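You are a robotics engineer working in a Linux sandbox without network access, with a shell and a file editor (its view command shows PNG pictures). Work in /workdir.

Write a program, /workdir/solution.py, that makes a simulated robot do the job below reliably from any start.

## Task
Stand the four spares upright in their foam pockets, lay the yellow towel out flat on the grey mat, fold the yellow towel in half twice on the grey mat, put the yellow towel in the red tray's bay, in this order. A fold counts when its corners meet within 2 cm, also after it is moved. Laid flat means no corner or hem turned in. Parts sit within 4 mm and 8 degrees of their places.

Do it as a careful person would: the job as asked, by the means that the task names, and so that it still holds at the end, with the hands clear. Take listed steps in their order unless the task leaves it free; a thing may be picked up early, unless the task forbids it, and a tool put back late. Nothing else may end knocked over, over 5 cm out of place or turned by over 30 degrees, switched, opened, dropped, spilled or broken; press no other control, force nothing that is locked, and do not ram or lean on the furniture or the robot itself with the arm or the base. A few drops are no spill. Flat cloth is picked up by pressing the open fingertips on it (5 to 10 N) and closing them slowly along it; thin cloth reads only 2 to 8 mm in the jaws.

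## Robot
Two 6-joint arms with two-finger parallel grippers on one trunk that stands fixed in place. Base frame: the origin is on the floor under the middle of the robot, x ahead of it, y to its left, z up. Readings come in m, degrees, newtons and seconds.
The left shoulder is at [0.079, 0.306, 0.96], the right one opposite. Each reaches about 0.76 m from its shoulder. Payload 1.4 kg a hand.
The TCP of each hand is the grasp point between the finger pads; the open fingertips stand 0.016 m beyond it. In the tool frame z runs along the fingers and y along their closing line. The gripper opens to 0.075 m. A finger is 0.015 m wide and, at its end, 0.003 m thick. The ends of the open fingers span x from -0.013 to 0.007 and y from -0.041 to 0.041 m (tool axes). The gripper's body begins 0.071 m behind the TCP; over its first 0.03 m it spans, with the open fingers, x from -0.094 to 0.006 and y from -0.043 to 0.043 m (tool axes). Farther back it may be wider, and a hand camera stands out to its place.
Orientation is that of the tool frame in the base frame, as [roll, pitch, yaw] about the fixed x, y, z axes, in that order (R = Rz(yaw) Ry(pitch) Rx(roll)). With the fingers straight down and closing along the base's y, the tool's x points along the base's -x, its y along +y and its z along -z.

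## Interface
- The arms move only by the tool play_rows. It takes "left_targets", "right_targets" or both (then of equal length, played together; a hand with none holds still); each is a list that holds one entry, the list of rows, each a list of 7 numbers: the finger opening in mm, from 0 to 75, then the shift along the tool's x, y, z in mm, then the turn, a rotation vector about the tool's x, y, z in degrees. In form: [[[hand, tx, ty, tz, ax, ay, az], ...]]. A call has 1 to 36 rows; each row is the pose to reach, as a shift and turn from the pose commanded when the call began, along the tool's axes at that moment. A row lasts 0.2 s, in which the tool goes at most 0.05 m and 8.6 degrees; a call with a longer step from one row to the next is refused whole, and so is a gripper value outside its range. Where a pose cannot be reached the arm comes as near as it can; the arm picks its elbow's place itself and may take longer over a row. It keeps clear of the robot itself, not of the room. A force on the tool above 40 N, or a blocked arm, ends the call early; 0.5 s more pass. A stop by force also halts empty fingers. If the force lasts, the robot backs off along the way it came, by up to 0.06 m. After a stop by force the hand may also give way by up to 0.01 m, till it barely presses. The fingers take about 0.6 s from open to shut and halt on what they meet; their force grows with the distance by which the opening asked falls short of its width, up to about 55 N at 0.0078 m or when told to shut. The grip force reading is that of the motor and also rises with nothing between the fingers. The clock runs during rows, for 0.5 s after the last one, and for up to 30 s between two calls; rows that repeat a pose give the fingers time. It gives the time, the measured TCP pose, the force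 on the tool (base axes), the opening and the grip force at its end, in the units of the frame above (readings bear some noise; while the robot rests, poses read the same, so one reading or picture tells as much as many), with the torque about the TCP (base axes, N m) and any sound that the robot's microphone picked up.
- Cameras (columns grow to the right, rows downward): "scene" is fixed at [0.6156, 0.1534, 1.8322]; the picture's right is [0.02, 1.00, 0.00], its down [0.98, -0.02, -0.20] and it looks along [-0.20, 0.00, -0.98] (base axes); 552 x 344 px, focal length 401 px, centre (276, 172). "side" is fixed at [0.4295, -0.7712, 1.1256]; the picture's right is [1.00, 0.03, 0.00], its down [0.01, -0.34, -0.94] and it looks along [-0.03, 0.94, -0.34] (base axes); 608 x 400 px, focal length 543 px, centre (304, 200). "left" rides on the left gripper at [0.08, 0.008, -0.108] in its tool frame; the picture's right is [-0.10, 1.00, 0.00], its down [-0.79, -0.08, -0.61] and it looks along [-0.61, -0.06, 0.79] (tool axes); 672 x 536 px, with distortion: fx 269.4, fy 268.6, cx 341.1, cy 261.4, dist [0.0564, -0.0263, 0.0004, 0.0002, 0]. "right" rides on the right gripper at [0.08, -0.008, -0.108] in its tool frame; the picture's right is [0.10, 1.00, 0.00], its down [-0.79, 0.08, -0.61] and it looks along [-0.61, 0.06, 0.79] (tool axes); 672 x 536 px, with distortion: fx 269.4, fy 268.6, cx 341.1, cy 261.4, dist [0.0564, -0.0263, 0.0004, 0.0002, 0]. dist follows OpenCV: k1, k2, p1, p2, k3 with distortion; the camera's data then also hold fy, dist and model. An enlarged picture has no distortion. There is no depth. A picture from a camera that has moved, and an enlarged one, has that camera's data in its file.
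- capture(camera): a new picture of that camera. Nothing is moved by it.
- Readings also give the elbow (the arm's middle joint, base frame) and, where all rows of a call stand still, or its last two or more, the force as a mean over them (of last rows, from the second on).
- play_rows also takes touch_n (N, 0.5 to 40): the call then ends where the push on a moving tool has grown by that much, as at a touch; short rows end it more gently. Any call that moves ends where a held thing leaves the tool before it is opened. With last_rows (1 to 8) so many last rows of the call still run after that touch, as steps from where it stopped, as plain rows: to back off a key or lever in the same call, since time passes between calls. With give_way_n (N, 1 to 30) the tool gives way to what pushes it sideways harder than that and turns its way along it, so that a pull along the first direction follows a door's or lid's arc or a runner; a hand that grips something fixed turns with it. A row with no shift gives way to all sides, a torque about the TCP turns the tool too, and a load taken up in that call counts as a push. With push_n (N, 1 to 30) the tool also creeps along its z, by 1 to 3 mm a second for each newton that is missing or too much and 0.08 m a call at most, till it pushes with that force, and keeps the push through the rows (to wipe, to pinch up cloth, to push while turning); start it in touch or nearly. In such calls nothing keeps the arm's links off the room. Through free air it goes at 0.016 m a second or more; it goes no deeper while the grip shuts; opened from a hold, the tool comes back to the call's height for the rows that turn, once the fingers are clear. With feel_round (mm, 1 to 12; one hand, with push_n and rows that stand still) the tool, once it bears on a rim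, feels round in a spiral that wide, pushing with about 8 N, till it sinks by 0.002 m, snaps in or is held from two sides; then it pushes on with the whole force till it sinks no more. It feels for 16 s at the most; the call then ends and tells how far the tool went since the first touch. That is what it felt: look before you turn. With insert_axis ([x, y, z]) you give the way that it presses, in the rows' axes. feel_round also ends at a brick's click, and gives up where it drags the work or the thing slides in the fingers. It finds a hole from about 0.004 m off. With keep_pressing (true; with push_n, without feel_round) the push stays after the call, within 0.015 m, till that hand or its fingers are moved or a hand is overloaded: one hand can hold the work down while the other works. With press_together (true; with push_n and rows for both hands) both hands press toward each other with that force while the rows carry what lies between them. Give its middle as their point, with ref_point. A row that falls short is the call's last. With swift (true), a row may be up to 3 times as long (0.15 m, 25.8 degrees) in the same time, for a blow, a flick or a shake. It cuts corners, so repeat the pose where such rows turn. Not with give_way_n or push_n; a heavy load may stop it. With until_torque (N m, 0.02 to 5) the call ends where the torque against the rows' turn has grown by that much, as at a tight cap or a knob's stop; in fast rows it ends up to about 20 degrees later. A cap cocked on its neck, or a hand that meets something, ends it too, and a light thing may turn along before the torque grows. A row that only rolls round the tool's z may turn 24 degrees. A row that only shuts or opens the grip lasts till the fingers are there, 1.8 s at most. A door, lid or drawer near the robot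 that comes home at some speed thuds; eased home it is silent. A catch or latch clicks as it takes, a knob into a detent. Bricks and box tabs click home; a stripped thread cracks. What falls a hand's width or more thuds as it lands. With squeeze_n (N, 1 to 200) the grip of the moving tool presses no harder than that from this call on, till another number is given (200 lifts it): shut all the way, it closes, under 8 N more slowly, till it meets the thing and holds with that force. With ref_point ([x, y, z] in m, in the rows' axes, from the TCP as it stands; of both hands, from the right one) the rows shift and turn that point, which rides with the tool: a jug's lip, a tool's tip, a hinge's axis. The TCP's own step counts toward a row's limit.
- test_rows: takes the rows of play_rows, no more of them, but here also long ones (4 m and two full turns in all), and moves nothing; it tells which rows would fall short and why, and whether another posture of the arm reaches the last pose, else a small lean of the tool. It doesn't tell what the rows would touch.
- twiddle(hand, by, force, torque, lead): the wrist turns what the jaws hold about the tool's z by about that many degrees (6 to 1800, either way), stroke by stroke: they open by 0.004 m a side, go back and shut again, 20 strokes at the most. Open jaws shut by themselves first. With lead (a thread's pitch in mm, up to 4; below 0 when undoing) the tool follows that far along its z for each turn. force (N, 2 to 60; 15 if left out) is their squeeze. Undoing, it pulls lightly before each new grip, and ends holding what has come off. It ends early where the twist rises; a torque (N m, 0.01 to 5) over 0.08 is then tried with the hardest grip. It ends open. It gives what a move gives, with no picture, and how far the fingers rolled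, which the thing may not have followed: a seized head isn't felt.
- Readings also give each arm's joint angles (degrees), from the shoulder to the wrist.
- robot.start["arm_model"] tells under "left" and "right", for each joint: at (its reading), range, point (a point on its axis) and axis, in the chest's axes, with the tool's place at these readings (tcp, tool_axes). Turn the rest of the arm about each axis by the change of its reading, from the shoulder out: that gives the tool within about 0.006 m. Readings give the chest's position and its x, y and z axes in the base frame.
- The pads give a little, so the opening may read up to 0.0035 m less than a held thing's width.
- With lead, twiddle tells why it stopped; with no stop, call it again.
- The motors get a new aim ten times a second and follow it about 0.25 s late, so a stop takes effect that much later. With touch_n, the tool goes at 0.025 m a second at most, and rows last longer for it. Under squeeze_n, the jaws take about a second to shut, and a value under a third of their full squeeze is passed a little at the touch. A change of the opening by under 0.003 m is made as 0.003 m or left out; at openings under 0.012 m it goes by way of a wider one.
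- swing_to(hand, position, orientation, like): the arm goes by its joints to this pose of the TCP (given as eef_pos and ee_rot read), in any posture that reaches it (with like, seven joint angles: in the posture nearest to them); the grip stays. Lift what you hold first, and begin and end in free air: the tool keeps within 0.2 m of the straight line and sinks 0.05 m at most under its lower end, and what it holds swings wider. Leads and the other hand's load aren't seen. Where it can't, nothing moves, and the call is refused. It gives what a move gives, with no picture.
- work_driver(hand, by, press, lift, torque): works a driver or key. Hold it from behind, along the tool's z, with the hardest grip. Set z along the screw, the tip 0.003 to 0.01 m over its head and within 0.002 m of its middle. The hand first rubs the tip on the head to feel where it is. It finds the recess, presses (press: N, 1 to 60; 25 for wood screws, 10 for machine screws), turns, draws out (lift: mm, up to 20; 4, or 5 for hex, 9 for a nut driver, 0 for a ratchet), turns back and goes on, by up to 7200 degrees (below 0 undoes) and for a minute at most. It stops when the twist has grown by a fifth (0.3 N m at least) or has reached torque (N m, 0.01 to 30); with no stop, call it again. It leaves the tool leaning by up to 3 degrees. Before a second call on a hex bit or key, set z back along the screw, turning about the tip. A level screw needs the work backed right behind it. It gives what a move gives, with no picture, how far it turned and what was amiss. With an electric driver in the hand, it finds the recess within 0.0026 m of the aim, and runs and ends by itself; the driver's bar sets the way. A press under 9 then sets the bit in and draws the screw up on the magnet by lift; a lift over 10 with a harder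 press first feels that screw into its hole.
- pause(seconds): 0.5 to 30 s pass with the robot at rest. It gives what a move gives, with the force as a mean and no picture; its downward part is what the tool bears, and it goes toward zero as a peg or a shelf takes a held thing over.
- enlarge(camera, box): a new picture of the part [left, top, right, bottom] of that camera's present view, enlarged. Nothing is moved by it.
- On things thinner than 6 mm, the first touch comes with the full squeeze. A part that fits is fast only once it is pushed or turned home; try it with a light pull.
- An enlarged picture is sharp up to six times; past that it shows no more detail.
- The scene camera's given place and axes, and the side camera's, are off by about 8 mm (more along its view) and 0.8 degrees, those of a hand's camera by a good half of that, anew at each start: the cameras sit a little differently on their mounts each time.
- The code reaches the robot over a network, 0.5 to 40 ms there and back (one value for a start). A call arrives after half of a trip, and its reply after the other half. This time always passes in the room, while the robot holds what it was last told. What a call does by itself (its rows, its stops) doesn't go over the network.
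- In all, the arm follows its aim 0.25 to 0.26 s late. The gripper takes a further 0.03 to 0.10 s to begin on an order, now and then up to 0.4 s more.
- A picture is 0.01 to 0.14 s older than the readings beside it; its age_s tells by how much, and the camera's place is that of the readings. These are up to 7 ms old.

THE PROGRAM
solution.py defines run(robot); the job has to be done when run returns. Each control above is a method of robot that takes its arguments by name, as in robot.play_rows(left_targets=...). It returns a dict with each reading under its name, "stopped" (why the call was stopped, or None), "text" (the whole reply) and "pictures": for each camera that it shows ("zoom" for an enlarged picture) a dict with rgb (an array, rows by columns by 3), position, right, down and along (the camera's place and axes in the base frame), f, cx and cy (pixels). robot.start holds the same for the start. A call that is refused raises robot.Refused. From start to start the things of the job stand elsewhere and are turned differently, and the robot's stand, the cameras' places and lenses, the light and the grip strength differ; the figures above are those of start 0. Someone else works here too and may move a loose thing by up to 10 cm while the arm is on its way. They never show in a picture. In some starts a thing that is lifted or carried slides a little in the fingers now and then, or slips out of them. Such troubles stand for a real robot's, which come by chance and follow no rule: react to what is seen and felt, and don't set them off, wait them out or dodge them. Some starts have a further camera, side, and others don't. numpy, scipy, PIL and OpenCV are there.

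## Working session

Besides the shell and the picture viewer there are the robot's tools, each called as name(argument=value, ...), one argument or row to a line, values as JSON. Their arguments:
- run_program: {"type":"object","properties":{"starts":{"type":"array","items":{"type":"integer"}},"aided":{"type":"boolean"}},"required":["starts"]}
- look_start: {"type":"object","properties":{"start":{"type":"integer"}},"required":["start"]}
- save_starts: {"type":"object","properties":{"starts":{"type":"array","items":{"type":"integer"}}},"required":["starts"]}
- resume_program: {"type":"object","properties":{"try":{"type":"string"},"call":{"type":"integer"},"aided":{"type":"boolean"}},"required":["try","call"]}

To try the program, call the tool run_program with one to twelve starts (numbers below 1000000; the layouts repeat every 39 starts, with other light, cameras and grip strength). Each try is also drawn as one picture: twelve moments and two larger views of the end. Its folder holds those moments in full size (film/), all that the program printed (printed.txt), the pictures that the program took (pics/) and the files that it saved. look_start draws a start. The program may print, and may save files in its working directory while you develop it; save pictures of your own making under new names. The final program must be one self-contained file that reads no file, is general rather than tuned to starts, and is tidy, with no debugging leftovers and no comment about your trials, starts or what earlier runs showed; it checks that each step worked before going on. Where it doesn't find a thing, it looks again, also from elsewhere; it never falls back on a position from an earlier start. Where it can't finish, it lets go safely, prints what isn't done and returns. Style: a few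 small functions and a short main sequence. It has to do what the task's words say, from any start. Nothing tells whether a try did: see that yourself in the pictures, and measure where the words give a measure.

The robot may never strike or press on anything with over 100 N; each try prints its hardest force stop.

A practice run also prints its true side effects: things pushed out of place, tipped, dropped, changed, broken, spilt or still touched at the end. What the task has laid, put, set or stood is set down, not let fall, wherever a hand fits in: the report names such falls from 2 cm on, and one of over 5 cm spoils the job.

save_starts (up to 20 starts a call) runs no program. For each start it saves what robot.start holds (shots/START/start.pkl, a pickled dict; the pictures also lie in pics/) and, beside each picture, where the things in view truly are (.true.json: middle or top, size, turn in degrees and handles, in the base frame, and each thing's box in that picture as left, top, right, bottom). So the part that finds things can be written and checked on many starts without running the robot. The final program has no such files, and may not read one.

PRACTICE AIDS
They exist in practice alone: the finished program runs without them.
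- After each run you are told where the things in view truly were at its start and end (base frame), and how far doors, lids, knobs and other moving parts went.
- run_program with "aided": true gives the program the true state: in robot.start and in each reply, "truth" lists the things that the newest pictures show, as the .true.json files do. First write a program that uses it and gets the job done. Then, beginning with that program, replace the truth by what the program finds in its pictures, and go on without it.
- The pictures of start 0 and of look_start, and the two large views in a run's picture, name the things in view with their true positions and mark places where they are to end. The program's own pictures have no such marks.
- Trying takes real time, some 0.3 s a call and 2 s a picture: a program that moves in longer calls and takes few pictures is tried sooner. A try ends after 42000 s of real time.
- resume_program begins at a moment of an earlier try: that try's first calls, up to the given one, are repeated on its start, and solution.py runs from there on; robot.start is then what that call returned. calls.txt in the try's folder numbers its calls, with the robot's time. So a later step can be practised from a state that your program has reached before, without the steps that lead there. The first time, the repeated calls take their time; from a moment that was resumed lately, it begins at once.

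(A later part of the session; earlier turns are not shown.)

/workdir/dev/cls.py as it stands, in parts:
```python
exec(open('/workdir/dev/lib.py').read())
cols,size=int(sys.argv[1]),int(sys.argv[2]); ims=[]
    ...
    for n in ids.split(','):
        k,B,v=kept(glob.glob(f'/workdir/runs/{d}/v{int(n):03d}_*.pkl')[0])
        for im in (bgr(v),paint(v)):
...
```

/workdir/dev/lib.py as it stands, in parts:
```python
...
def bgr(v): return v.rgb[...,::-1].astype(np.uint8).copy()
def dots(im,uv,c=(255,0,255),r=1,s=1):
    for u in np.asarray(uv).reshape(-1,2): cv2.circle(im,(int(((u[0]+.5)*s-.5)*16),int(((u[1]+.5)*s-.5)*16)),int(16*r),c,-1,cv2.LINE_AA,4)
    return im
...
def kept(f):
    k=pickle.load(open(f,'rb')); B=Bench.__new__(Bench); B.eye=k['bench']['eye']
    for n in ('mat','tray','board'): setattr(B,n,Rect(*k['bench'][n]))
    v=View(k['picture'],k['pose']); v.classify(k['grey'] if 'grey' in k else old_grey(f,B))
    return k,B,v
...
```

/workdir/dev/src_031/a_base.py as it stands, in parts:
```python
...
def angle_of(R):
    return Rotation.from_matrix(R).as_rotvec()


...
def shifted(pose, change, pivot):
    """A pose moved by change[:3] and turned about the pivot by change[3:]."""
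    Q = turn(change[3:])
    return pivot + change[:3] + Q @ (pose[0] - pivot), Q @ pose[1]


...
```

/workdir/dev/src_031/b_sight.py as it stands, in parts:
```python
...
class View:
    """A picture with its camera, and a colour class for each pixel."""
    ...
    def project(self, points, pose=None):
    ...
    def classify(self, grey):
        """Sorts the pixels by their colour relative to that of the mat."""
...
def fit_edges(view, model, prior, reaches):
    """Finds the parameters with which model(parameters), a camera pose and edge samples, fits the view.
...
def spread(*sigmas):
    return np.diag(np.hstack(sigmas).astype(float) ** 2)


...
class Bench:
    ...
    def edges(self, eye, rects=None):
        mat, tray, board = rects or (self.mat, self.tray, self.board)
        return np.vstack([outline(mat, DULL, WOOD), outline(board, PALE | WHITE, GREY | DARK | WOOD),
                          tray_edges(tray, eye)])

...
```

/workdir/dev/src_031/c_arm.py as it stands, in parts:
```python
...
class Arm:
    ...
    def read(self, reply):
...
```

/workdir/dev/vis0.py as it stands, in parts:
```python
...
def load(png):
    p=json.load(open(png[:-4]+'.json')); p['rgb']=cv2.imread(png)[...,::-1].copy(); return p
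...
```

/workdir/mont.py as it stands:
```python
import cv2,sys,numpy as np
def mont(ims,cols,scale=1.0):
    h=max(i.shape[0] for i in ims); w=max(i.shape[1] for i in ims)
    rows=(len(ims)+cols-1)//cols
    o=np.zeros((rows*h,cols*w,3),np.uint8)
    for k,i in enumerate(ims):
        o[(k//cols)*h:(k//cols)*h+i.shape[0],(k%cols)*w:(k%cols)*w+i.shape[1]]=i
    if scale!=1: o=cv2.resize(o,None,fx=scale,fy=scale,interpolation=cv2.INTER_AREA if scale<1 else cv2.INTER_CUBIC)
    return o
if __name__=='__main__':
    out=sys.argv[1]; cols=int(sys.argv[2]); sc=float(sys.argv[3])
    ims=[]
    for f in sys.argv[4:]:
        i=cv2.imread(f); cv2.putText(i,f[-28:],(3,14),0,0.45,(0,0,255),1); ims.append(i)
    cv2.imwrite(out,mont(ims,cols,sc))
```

View /workdir/v/a.png

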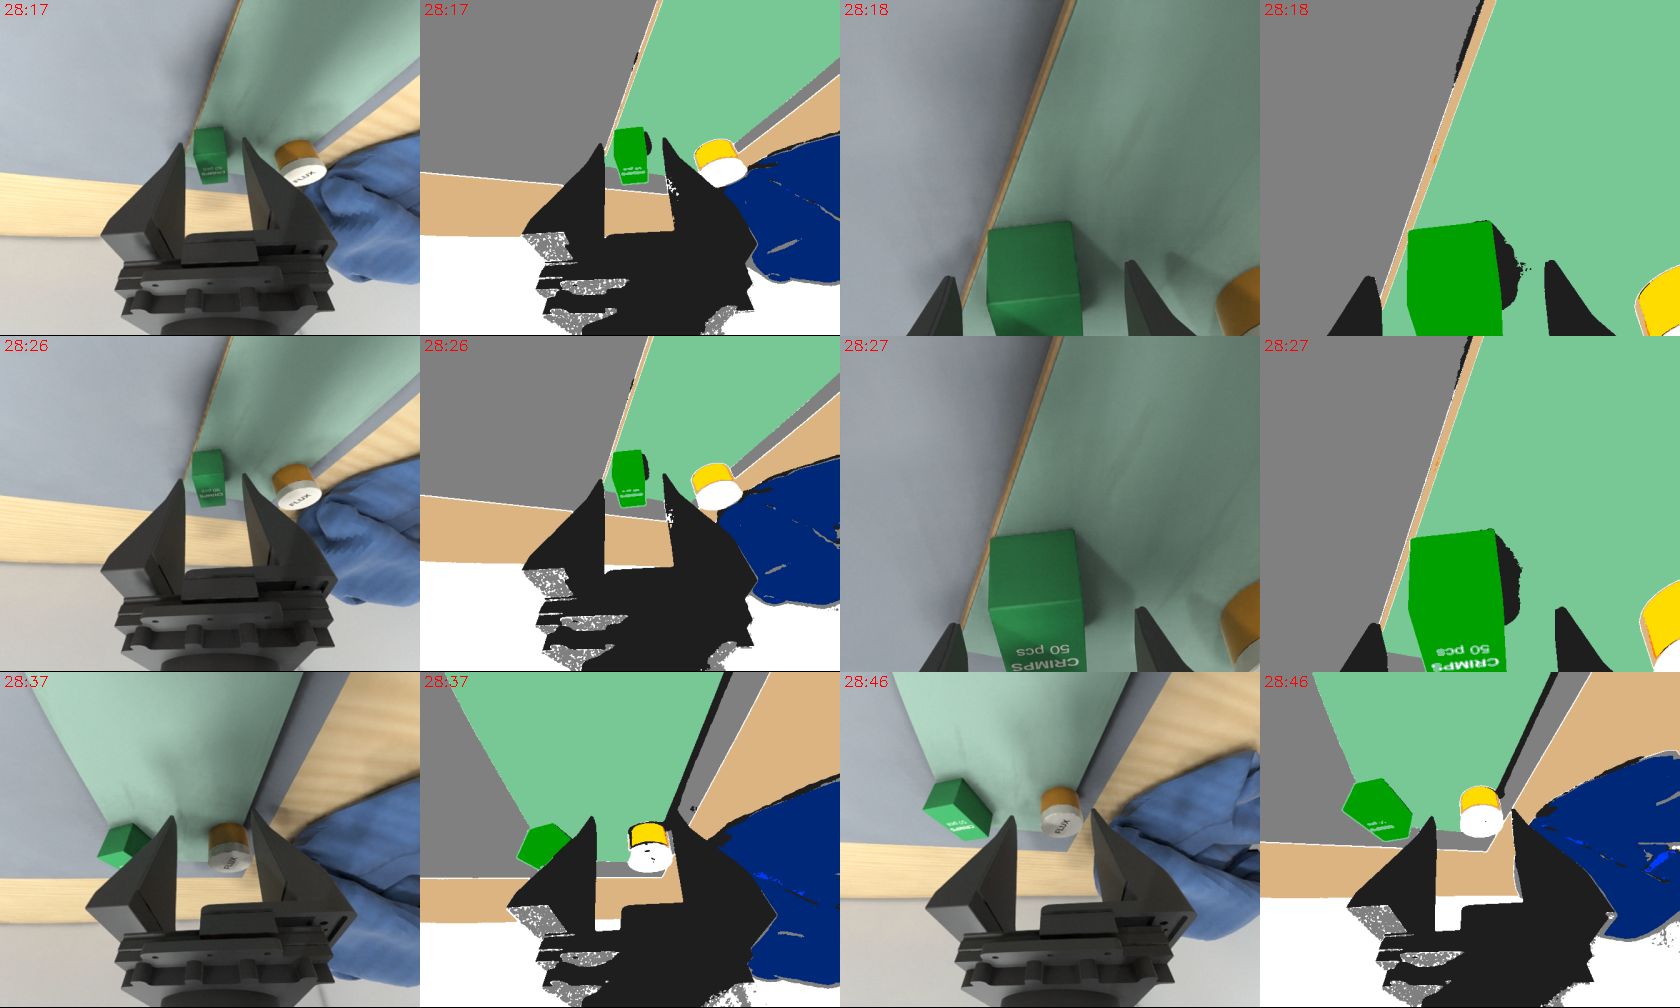

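```bash
cd /workdir; cat > dev/t63.py <<'EOF'
exec(open('/workdir/dev/lib.py').read())
ims=[]
for spec in sys.argv[1:]:
    d,ids=spec.split(':')
    for n in ids.split(','):
        k,B,v=kept(glob.glob(f'/workdir/runs/{d}/v{int(n):03d}_*.pkl')[0])
        im=bgr(v); e=B.edges(v.pose[0]); dots(im,v.project(e[:,:3]),(255,0,255),1.2)
        pose=v.pose
        prior=spread([0.01]*3,[0.08]*3)
        ch,left,ag=fit_edges(v,lambda x:(shifted(pose,x,pose[0]),e),prior,(80,60,48,32,20,12,6,3))
        p2=shifted(pose,ch,pose[0]); dots(im,v.project(e[:,:3],p2),(0,0,255),1.2)
        print(n,len(ag),(ch[:3]*1000).round(1),np.degrees(ch[3:]).round(1), np.degrees(k['arms']['left']['error'][:6]).round(1),(k['arms']['left']['error'][6:9]*1000).round(1),np.degrees(k['arms']['left']['error'][9:12]).round(1),(k['arms']['left']['error'][12:15]*1000).round(1),np.degrees(k['arms']['left']['error'][15:]).round(1))
        ims.append(im)
cv2.imwrite('/workdir/v/a.png',mont(ims,3))
EOF
python dev/t63.py 031_start28:1,3,5,17,37,46; grep -n "look left" runs/031_start28/log.txt | cut -c1-120 | head -60
```

```text
1 253 [0.6 0.1 0.2] [-0.   0.1 -0. ] [ 0.2  1.5  0.9  2.7 -2.2 -1.4] [30.2  4.2  1.9] [-0.   0.  -0.1] [-3.2  1.4 -2.7] [0.1 0.1 0. ]
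3 161 [ 5.3 -4.7  1.3] [0.4 0.6 0.7] [-0.   1.1  1.2  2.8 -2.3 -1.2] [31.6  4.   2.3] [-0.   0.  -0.1] [-3.1  1.5 -2.4] [-0.   0.1  0. ]
5 157 [ 6.3 -1.2  1.7] [ 0.1  0.6 -0.1] [ 0.   1.2  0.6  3.5 -2.2 -1.1] [32.2  1.6 -0.3] [-0.   0.  -0.1] [-3.7  2.9 -0.2] [-0.1  0.1  0. ]
17 28 [ 1.7 -3.1 -6.9] [-4.3  4.9  0.1] [-0.   0.4  0.9  3.9 -2.1 -1.1] [32.   4.7  2.2] [-0.  -0.  -0.1] [-6.2 -0.3  6.3] [ 0.   0.1 -0. ]
37 12 [ 0.  -0.6  0.4] [-0.4  3.3  5.1] [-0.   0.4  0.9  3.9 -2.1 -1.1] [32.   4.7  2.2] [-0.  -0.  -0.1] [-6.2 -0.3  6.3] [ 0.   0.1 -0. ]
46 87 [-15.7 -11.3  -9.9] [-1.3  5.4  0.5] [-0.   0.4  0.9  3.9 -2.1 -1.1] [32.   4.7  2.2] [-0.  -0.  -0.1] [-6.2 -0.3  6.3] [ 0.   0.1 -0. ]
5:   look left 255 d [14.  -3.9 -9.9] [-2.3  5.2 -1.8] sd [0.8 0.6 0.4]
11:   look left 148 d [0.1 1.  2.5] [0.  0.  0.5] sd [1.3 1.1 0.7]
17:   look left 143 d [ 1.  -2.6 -0.7] [ 0.2  0.2 -0.1] sd [1.3 0.8 0.5]
46:   look left 1 d [0. 0. 0.] [-0.  0. -0.] sd [3.1 2.5 2.3]
70:   look left 1 d [0. 0. 0.] [ 0. -0.  0.] sd [3.1 2.3 2.4]
77:   look left 7 d [0. 0. 0.] [ 0.2 -0.1  0.1] sd [1.9 1.9 1.7]
101:   look left 0 d [0. 0. 0.] [0. 0. 0.] sd [4.6 4.4 4.4]
125:   look left 3 d [0. 0. 0.] [-0.1 -0.1 -0.1] sd [3.7 2.3 4.1]
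155:   look left 100 d [ 4.4 -2.  -0.2] [-0.1 -0.   0.1] sd [0.8 1.4 1.3]
164:   look left 90 d [-0.9 -0.4 -0.6] [ 0.1  0.5 -0.3] sd [0.4 0.7 0.9]
171:   look left 147 d [12.7  3.3  2.2] [ 0.1 -0.4 -0.2] sd [0.5 0.5 0.9]
179:   look left 136 d [-0.3  0.4 -0.9] [0.  0.2 0.4] sd [0.5 0.5 0.8]
222:   look left 105 d [-1.  -1.3  2.8] [-0.  -0.1  0. ] sd [0.6 0.7 0.7]
231:   look left 89 d [-1.2 -0.9 -1.2] [-0.1  0.3  0.2] sd [0.5 0.7 0.6]
238:   look left 128 d [ 2.5 -0.3  0.3] [-0.  -0.3 -0.5] sd [0.4 0.6 0.8]
246:   look left 137 d [-1.   0.2 -0.7] [0.  0.4 0.3] sd [0.4 0.6 0.8]
289:   look left 72 d [-1.3 -0.4 -2.4] [-0.4  0.2  0.4] sd [1.4 0.7 0.6]
298:   look left 25 d [-0.1  0.6  0.1] [-0.   0.1 -0. ] sd [1.5 0.6 0.7]
305:   look left 158 d [ 1.6 -1.1  2.5] [-0.  -0.5 -0.6] sd [0.2 0.7 0.7]
313:   look left 175 d [-0.8  0.7 -0.8] [ 0.   0.3 -0. ] sd [0.2 0.6 0.6]
356:   look left 4 d [0. 0. 0.] [-0.  0.  0.] sd [2.4 1.6 2.4]
363:   look left 68 d [0.3 0.7 3.2] [-0.3 -0.6  0.4] sd [1.4 1.  1.6]
370:   look left 72 d [ 0.   0.8 -0.8] [-0.1  0.1  0.1] sd [1.3 0.8 1.3]
379:   look left 59 d [-0.9 -1.2 -4.5] [-0.2  0.5 -0.1] sd [1.2 0.7 0.9]
386:   look left 152 d [ 0.1 -1.4  3.1] [-0.3 -0.1  0.1] sd [0.3 0.8 0.7]
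394:   look left 185 d [-0.9  1.3 -1.1] [ 0.5 -0.2 -0.4] sd [0.4 0.6 0.6]
449:   look left 52 d [-1.1 -0.1 -1.2] [ 0.2  0.3 -0.1] sd [2.5 2.  2. ]
509:   look left 93 d [5.9 0.5 3.2] [ 0.3 -1.1  0.3] sd [0.9 1.1 1.2]
547:   look left 122 d [ 0.1 -0.5 -0.7] [ 0.5  0.4 -0.3] sd [0.7 0.4 1.6]
570:   look left 44 d [-0.9 -1.7 -0.6] [0.1 0.2 0.2] sd [1.5 0.3 1.7]
596:   look left 105 d [0.  2.6 1.5] [-0.3  0.   0.1] sd [1.1 0.6 0.9]
651:   look left 8 d [0. 0. 0.] [-0.  0.  0.] sd [2.2 1.1 2.4]
712:   look left 73 d [ 1.6 -0.   0.9] [-0.2 -0.3 -0.3] sd [1.2 1.2 1.7]
750:   look left 109 d [-0.  -1.1 -0.4] [ 0.1  0.2 -0.1] sd [0.8 0.4 1.8]
773:   look left 42 d [-1.3 -0.5 -0.6] [0.2 0.3 0.1] sd [1.7 0.4 1.9]
800:   look left 167 d [-0.1 -1.3  0.9] [-0.3 -0.4  0.2] sd [0.4 0.3 0.6]
826:   look left 168 d [-0.5 -0.3 -0.4] [ 0.  -0.  -0.1] sd [0.3 0.3 0.5]
837:   look left 211 d [-2.5 -0.1 -1.1] [ 0.4 -0.3 -0.6] sd [1.7 0.4 0.7]
857:   look left 80 d [-3.6  1.4 -1.2] [-0.2  0.3  0.5] sd [1.4 0.5 0.9]
899:   look left 158 d [3.9 1.6 1. ] [ 0.1 -0.5 -0.2] sd [0.4 0.4 0.4]
1001:   look left 121 d [ 0.6 -1.4 -0.8] [-0.3  0.1 -0.2] sd [0.7 0.3 1. ]
1024:   look left 120 d [ 0.  -0.2 -0.1] [-0.1  0.1 -0.1] sd [0.6 0.4 1. ]
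1048:   look left 119 d [0.1 0.1 0.1] [-0.  0. -0.] sd [0.6 0.4 1. ]
```

View /workdir/v/a.png

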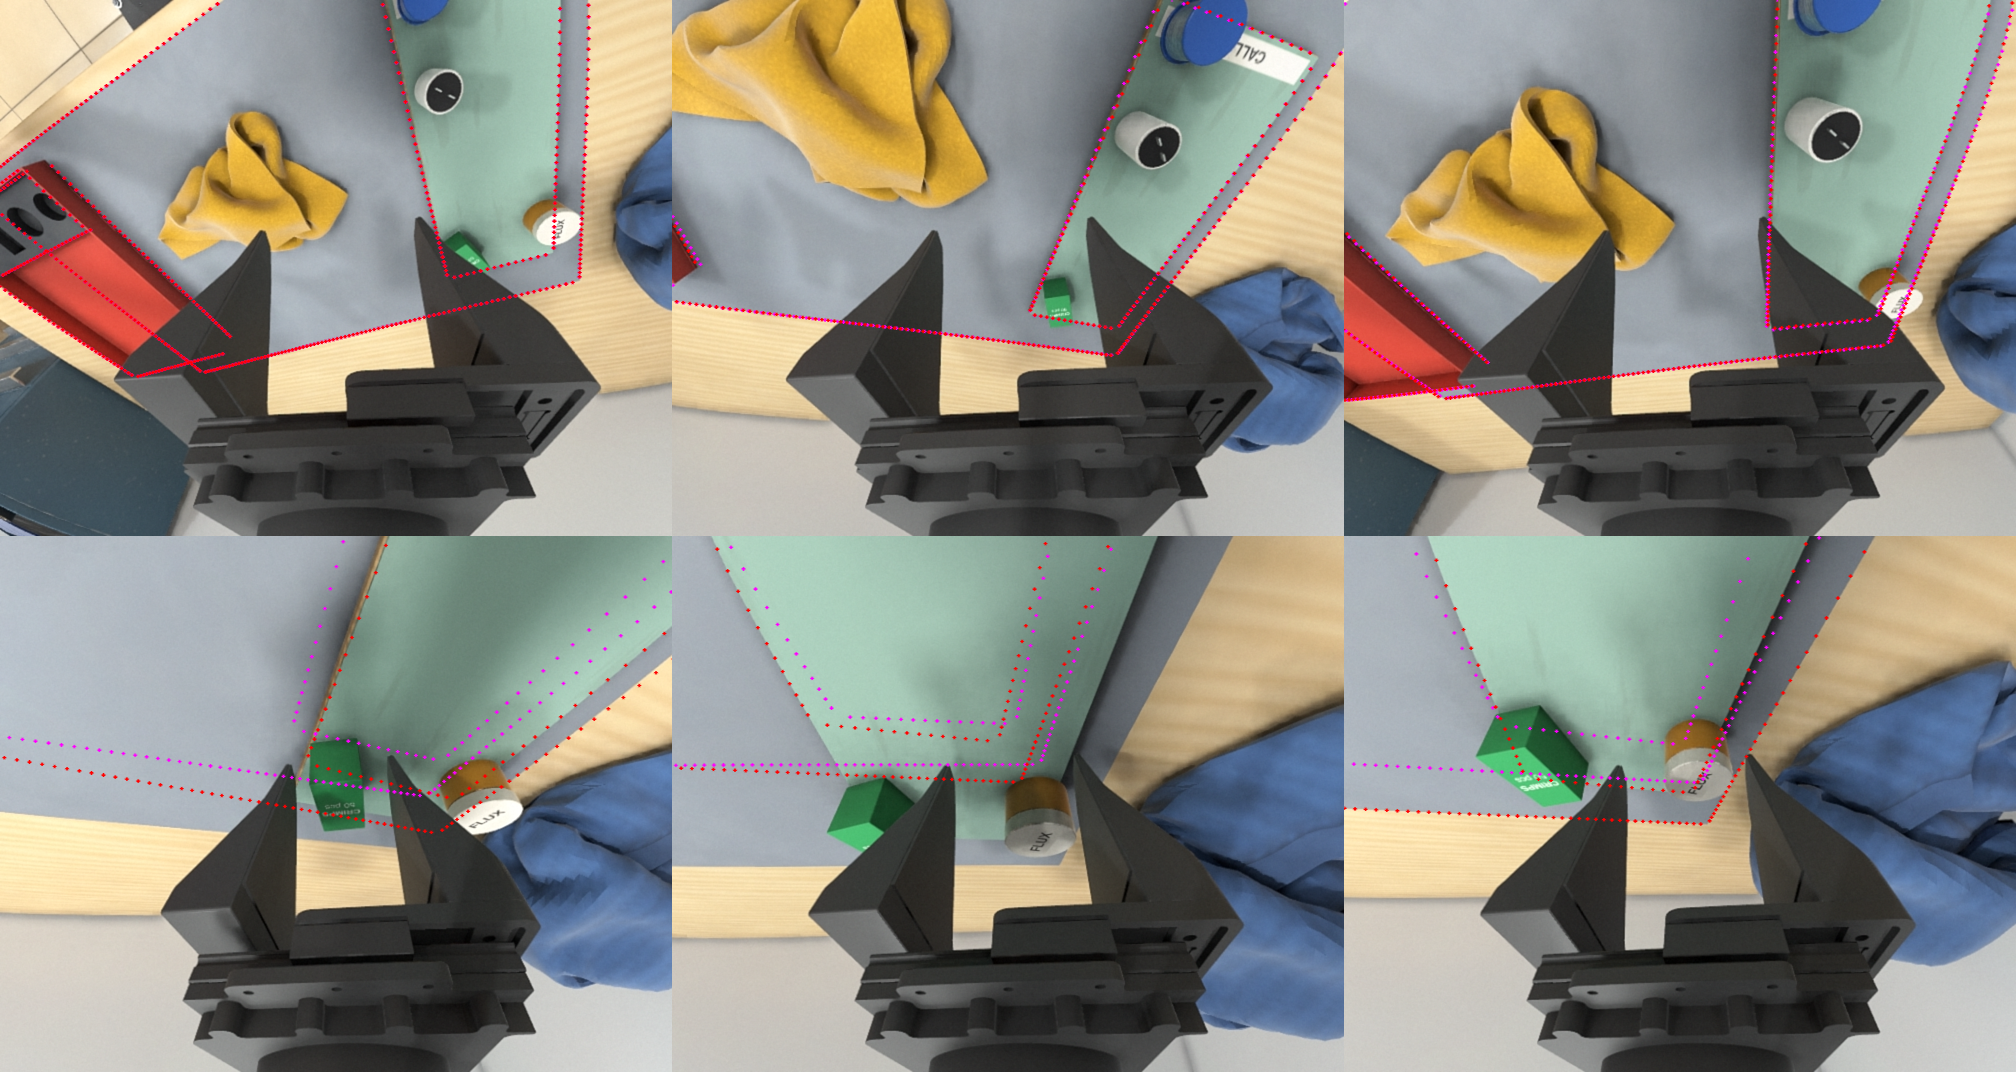

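```bash
cd /workdir; cat > dev/t64.py <<'EOF'
exec(open('/workdir/dev/lib.py').read())
ims=[]
for spec in sys.argv[1:]:
    d,ids=spec.split(':')
    for n in ids.split(','):
        k,B,v=kept(glob.glob(f'/workdir/runs/{d}/v{int(n):03d}_*.pkl')[0])
        im=bgr(v); e=B.edges(v.pose[0]); dots(im,v.project(e[:,:3]),(255,0,255),1.2)
        best=(0,)
        for dx in (-0.04,-0.02,0,0.02):
          for dz in (-0.04,-0.02,0):
            pose=(v.pose[0]+[dx,0,dz],v.pose[1])
            prior=spread([0.02]*3,[0.06]*3)
            ch,left,ag=fit_edges(v,lambda x:(shifted(pose,x,pose[0]),e),prior,(60,48,32,20,12,6,3))
            if len(ag)>best[0]: best=(len(ag),shifted(pose,ch,pose[0]))
        p2=best[1]; dots(im,v.project(e[:,:3],p2),(0,0,255),1.2)
        print(n,best[0],((p2[0]-v.pose[0])*1000).round(1),np.degrees(angle_of(p2[1]@v.pose[1].T)).round(1),'right base',(k['arms']['right']['error'][6:9]*1000).round(1),np.degrees(k['arms']['right']['error'][:6]).round(1),'age',k['picture'].get('age_s'), 'reading',k['arms']['left']['reading'][0],'pose',k['arms']['left']['pose'][0])
        ims.append(im)
cv2.imwrite('/workdir/v/a.png',mont(ims,3))
EOF
python dev/t64.py 031_start28:17,26,28,37,46; sed -n 1,30p runs/031_start28/calls.txt | tr '\n' ';'
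```

```text
17 77 [-22.7  -7.7 -17.8] [-0.8  6.9  0.5] right base [16.5 -1.6 -2.2] [ 0.1 -0.3 -0.1  0.   0.1  0.4] age 0.043 reading [0.6532 0.3964 0.8166] pose [0.6629 0.3922 0.8038]
26 85 [-18.5  -8.  -12.8] [-0.6  5.6  0.6] right base [16.5 -1.6 -2.2] [ 0.1 -0.3 -0.1  0.   0.1  0.4] age 0.023 reading [0.6507 0.3981 0.8228] pose [0.6606 0.3939 0.81  ]
28 66 [17.8  1.2 20. ] [ 1.5 -2.4  0.5] right base [16.5 -1.6 -2.2] [ 0.1 -0.3 -0.1  0.   0.1  0.4] age 0.019 reading [0.6579 0.4049 0.8426] pose [0.6702 0.3966 0.8238]
37 70 [-56.4 -10.3 -42.7] [-3.3  8.8 -1.9] right base [16.5 -1.6 -2.2] [ 0.1 -0.3 -0.1  0.   0.1  0.4] age 0.045 reading [0.6435 0.496  0.8327] pose [0.657  0.4886 0.819 ]
46 86 [-19.2 -11.  -10.6] [-1.3  5.   0.4] right base [16.5 -1.6 -2.2] [ 0.1 -0.3 -0.1  0.   0.1  0.4] age 0.033 reading [0.6362 0.4932 0.8234] pose [0.649  0.4862 0.8102]
1 4.5 s play_rows;2 4.5 s capture;3 10.7 s play_rows;4 10.7 s capture;5 10.8 s capture;6 13.1 s play_rows;7 13.1 s capture;8 13.2 s capture;9 15.2 s play_rows;10 15.2 s capture;11 15.3 s capture;12 20.4 s play_rows;13 20.4 s enlarge;14 20.6 s enlarge;15 20.7 s enlarge;16 21.2 s enlarge;17 21.4 s enlarge;18 22.0 s enlarge;19 22.3 s enlarge;20 22.8 s enlarge;21 23.1 s enlarge;22 23.6 s enlarge;23 30.8 s play_rows;24 30.8 s capture;25 30.9 s enlarge;26 37.3 s play_rows;27 37.3 s enlarge;28 37.4 s enlarge;29 37.6 s enlarge;30 38.0 s enlarge;
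```

View /workdir/v/a.png

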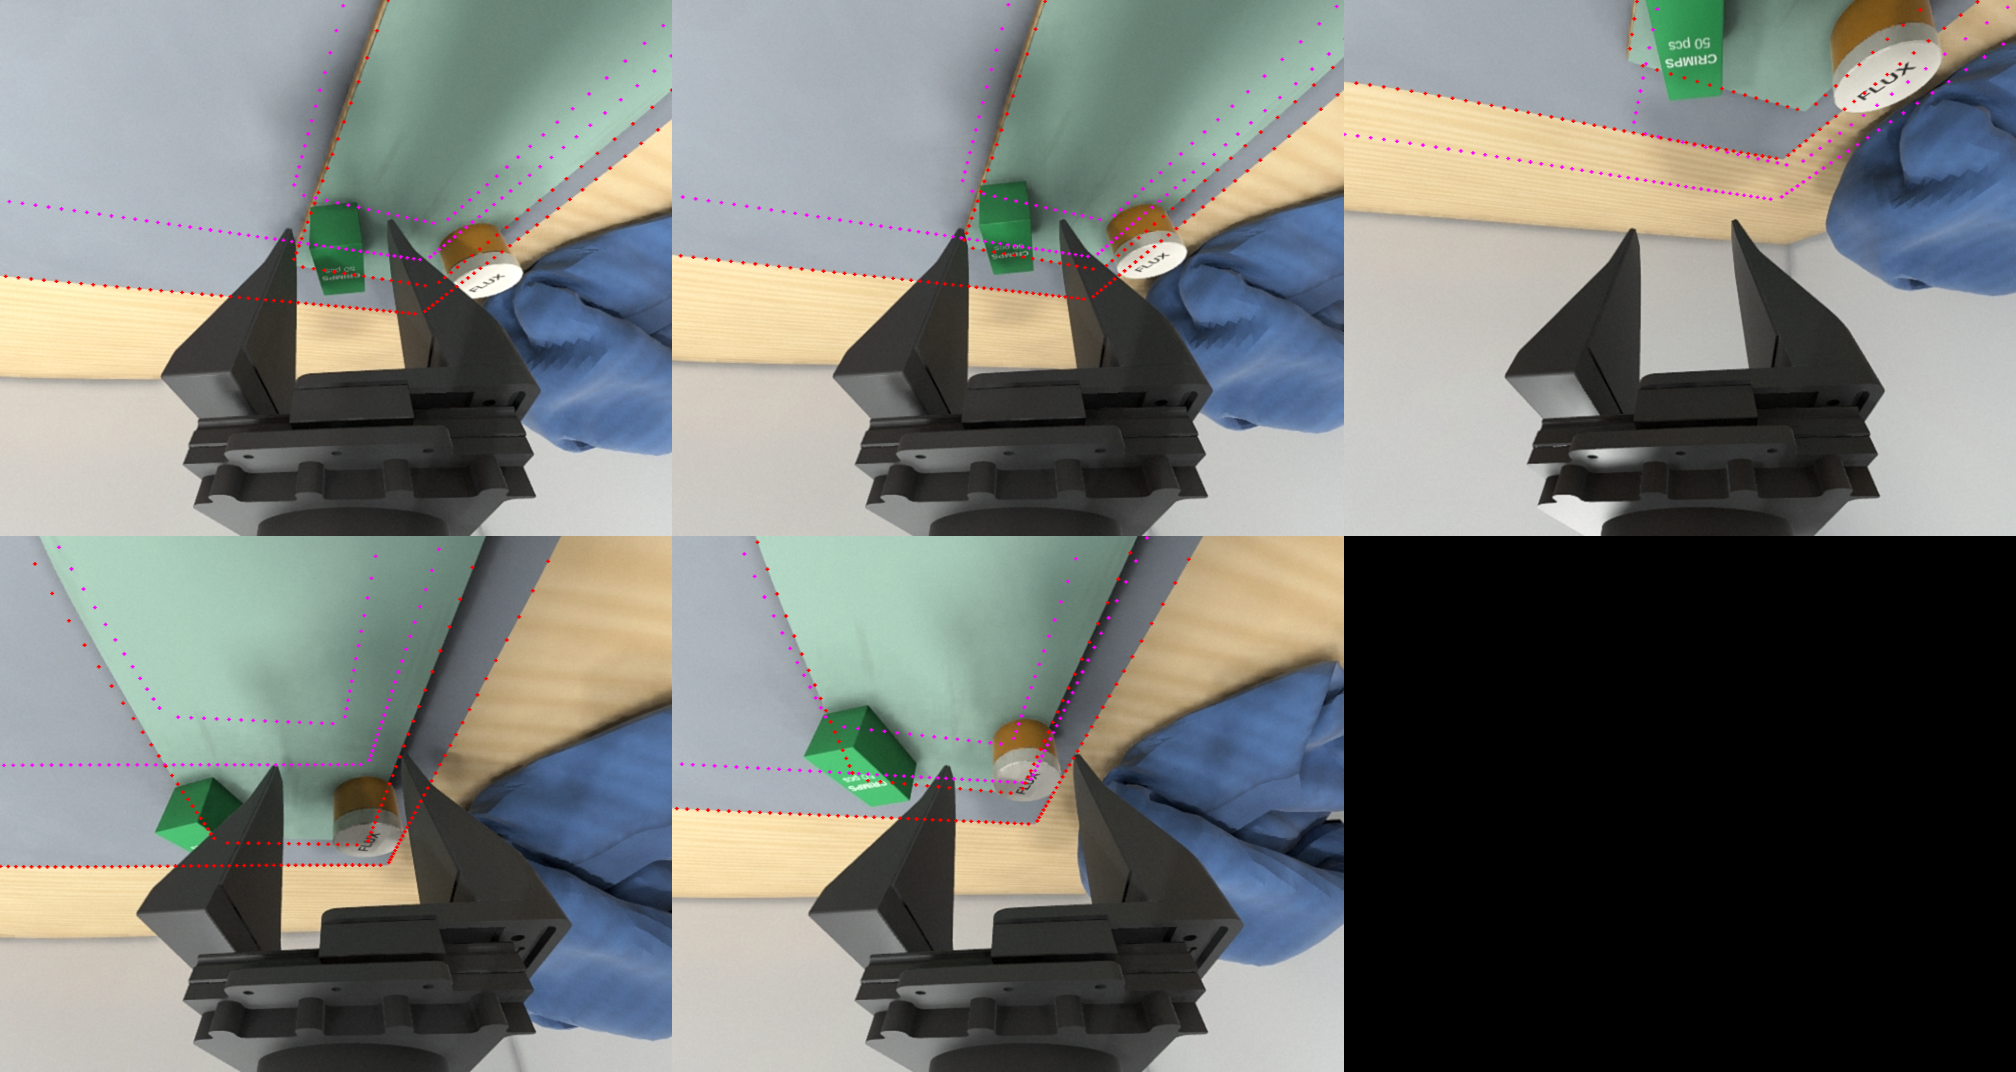

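```bash
cd /workdir; cp solution.py dev/solution_031_debug.py; cat > solution.py <<'EOF'
import numpy as np, pickle
def run(robot):
    np.set_printoptions(precision=4,suppress=True,linewidth=200)
    s=robot.start
    print('start',s.get('t'),s['left_eef_pos'],s['left_ee_rot'],s['left_joint angles'],s['left_force'])
    pics=[]
    for i in range(8):
        r=robot.capture(camera='left'); p=r['pictures']['left']; pics.append(p)
        print('cap',[k for k in r if k not in('pictures','text','stopped')],r.get('t'),p.get('age_s'),np.round(p['position'],4),np.round(p['along'],3))
    for i in range(8):
        r=robot.pause(seconds=0.5)
        print('pause',r['t'],r['left_eef_pos'],r['left_ee_rot'],r['left_joint angles'],r['left_force'])
    for i in range(2):
        r=robot.capture(camera='left'); p=r['pictures']['left']; pics.append(p)
        print('cap',r.get('t'),p.get('age_s'),np.round(p['position'],4),np.round(p['along'],3))
    pickle.dump(pics,open('series.pkl','wb'))
EOF
```

```text
(no output)
```

resume_program(
  try="031_start28",
  call=23,
)

```text
start 28: the program ran to its end; ended at 39 s after 18 calls; force stops 0; side effects: none; picture: runs/032_start28/film.png
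truly, at the start (base frame, m): small solder reel middle [0.384, 0.409, 0.761], turned 156.0 degrees; flux jar middle [0.63, 0.489, 0.761], turned 169.0 degrees; crimp box middle [0.644, 0.396, 0.76], turned -66.0 degrees; white run capacitor middle [0.45, 0.402, 0.772], turned 43.0 degrees; yellow towel middle [0.476, 0.171, 0.758], its own corners [[0.492, 0.258, 0.738], [0.549, 0.165, 0.739], [0.512, 0.021, 0.738], [0.528, 0.234, 0.765]], 26% lying open; grey mat top [0.54, 0.185, 0.735], turned -90.0 degrees; red tray's bay top [0.557, -0.145, 0.739], turned -90.0 degrees; red call-out tray middle [0.515, -0.145, 0.75], turned -90.0 degrees; narrow spares board middle [0.531, 0.442, 0.739], turned -92.0 degrees
truly, at the end (base frame, m): small solder reel middle [0.384, 0.409, 0.761], turned 156.0 degrees; flux jar middle [0.63, 0.489, 0.761], turned 169.0 degrees; crimp box middle [0.644, 0.396, 0.76], turned -66.0 degrees; white run capacitor middle [0.45, 0.402, 0.772], turned 43.0 degrees; yellow towel middle [0.476, 0.171, 0.758], its own corners [[0.492, 0.258, 0.738], [0.549, 0.165, 0.739], [0.512, 0.021, 0.738], [0.528, 0.234, 0.765]], 26% lying open; grey mat top [0.54, 0.185, 0.735], turned -90.0 degrees; red tray's bay top [0.557, -0.145, 0.739], turned -90.0 degrees; narrow spares board middle [0.531, 0.442, 0.739], turned -92.0 degrees; blue t-shirt middle [0.676, 0.667, 0.781], its own corners (two of the hem, then the upper outer ends) [[0.719, 0.765, 0.737], [0.7, 0.733, 0.736], [0.636, 0.764, 0.766], [0.65, 0.763, 0.739]], the middle of its top edge [0.655, 0.608, 0.814], 12% lying open; red call-out tray middle [0.515, -0.145, 0.75], turned -90.0 degrees
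start 30.8 [0.6458, 0.3933, 0.8306] [-179.3, 29.0, -154.0] [-8.0, 68.4, 0.0, 34.1, 49.5, 98.0, 15.9] [-7.7, 0.1, -2.1]
cap ['taken'] None 0.033 [0.5325 0.3476 0.886 ] [ 0.854  0.341 -0.393]
cap ['taken'] None 0.027 [0.5327 0.3476 0.8863] [ 0.854  0.341 -0.392]
cap ['taken'] None 0.034 [0.5325 0.3478 0.8863] [ 0.855  0.341 -0.391]
cap ['taken'] None 0.04 [0.5326 0.3478 0.8864] [ 0.855  0.342 -0.391]
cap ['taken'] None 0.047 [0.5327 0.3478 0.8865] [ 0.855  0.342 -0.39 ]
cap ['taken'] None 0.021 [0.5327 0.3478 0.8865] [ 0.855  0.342 -0.39 ]
cap ['taken'] None 0.028 [0.5327 0.3478 0.8865] [ 0.855  0.342 -0.39 ]
cap ['taken'] None 0.044 [0.5327 0.3478 0.8865] [ 0.855  0.342 -0.39 ]
pause 32.1 [0.6484, 0.3935, 0.8342] [-179.1, 29.7, -153.8] [-7.9, 68.4, 0.0, 33.5, 49.4, 98.1, 15.9] [-5.9, -0.8, -0.9]
pause 33.1 [0.6484, 0.3935, 0.8343] [-179.1, 29.7, -153.8] [-7.9, 68.4, 0.0, 33.5, 49.4, 98.1, 15.9] [-5.8, 0.0, -0.3]
pause 34.2 [0.6485, 0.3935, 0.8343] [-179.1, 29.7, -153.8] [-7.9, 68.4, 0.0, 33.5, 49.4, 98.1, 15.9] [-5.9, -1.3, -1.1]
pause 35.2 [0.6485, 0.3936, 0.8344] [-179.1, 29.7, -153.8] [-7.9, 68.4, 0.0, 33.4, 49.4, 98.1, 15.9] [-5.3, -1.6, -0.6]
pause 36.2 [0.6486, 0.3936, 0.8344] [-179.1, 29.7, -153.8] [-8.0, 68.4, 0.0, 33.4, 49.4, 98.1, 16.0] [-6.9, -0.9, -0.4]
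pause 37.2 [0.6487, 0.3936, 0.8345] [-179.1, 29.7, -153.8] [-8.0, 68.4, 0.0, 33.4, 49.4, 98.1, 16.0] [-5.0, -1.2, -0.3]
pause 38.3 [0.6487, 0.3936, 0.8345] [-179.1, 29.8, -153.8] [-8.0, 68.4, 0.0, 33.4, 49.4, 98.1, 16.0] [-6.3, -1.3, -1.0]
pause 39.3 [0.6488, 0.3936, 0.8346] [-179.1, 29.8, -153.8] [-8.0, 68.4, 0.0, 33.4, 49.4, 98.1, 16.0] [-5.9, -0.8, 0.4]
cap None 0.033 [0.5344 0.3482 0.888 ] [ 0.858  0.343 -0.382]
cap None 0.016 [0.5344 0.3482 0.888 ] [ 0.858  0.343 -0.382]
```

```bash
cd /workdir; cp dev/solution_031_debug.py solution.py; cat > dev/t65.py <<'EOF'
exec(open('/workdir/dev/lib.py').read())
k,B,v0=kept(glob.glob('/workdir/runs/031_start28/v017_*.pkl')[0])
pics=[k['picture']]+pickle.load(open('/workdir/runs/032_start28/series.pkl','rb'))
ims=[]
def fit(p,B,grey):
    v=View(p).classify(grey); e=B.edges(v.pose[0]); best=(0,)
    for dx in (-0.03,-0.01,0.01,0.03):
      for dz in (-0.04,-0.02,0):
        pose=(v.pose[0]+[dx,0,dz],v.pose[1])
        ch,left,ag=fit_edges(v,lambda x:(shifted(pose,x,pose[0]),e),spread([0.02]*3,[0.1]*3),(80,60,48,32,20,12,6,3))
        if len(ag)>best[0]: best=(len(ag),shifted(pose,ch,pose[0]))
    return v,best
for i in (0,1,2,8,10):
    v,(n,p2)=fit(pics[i],B,v0.grey)
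    print(i,n,v.pose[0],((p2[0]-v.pose[0])*1000).round(1),np.degrees(angle_of(p2[1]@v.pose[1].T)).round(1))
    ims.append(bgr(v))
cv2.imwrite('/workdir/v/a.png',mont(ims,3))
for n in (1,3,5,17,26,28,37,46):
    k,B,v0=kept(glob.glob(f'/workdir/runs/031_start28/v{n:03d}_*.pkl')[0]); v,(c,p2)=fit(k['picture'],B,v0.grey)
    print('view',n,c,v.pose[0],((p2[0]-v.pose[0])*1000).round(1),np.degrees(angle_of(p2[1]@v.pose[1].T)).round(1),k['picture']['age_s'])
EOF
python dev/t65.py
```

```text
0 76 [0.5322 0.3476 0.8859] [  0.4  -1.9 -21.5] [-3.  12.3 -1.5]
1 78 [0.5325 0.3476 0.886 ] [  0.1  -2.  -21.6] [-3.  12.3 -1.5]
2 82 [0.5327 0.3476 0.8863] [  0.7  -1.6 -20.5] [-3.  11.9 -1.6]
8 82 [0.5327 0.3478 0.8865] [  3.6  -1.9 -15.7] [-2.7 10.7 -1.5]
10 89 [0.5344 0.3482 0.888 ] [11.1  0.1 -1.8] [-2.1  6.5 -1.8]
view 1 258 [0.388  0.3454 1.0557] [29.5  3.9 -2.4] [-2.3  5.1 -1.1] 0.032
view 3 164 [0.4066 0.2861 0.99  ] [27.3  1.6  3.9] [-2.1  5.8 -1.3] 0.019
view 5 160 [0.3775 0.3155 0.9683] [31.6  3.3  0.3] [-2.   6.1 -0.8] 0.033
view 17 76 [0.5322 0.3476 0.8859] [  0.4  -1.9 -21.5] [-3.  12.3 -1.5] 0.043
view 26 85 [0.5301 0.3493 0.8917] [  3.8  -1.9 -16.1] [-2.9 11.  -1.7] 0.023
view 28 66 [0.5212 0.3575 0.8717] [40.3  2.  14.4] [-0.5  2.9 -1.7] 0.019
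view 37 77 [0.5131 0.4715 0.8966] [ -9.6 -14.1 -42.6] [-6.2 15.7 -1.7] 0.045
view 46 84 [0.5097 0.4555 0.8893] [  6.1  -7.5 -15.3] [-4.2  9.7 -1.9] 0.033
```

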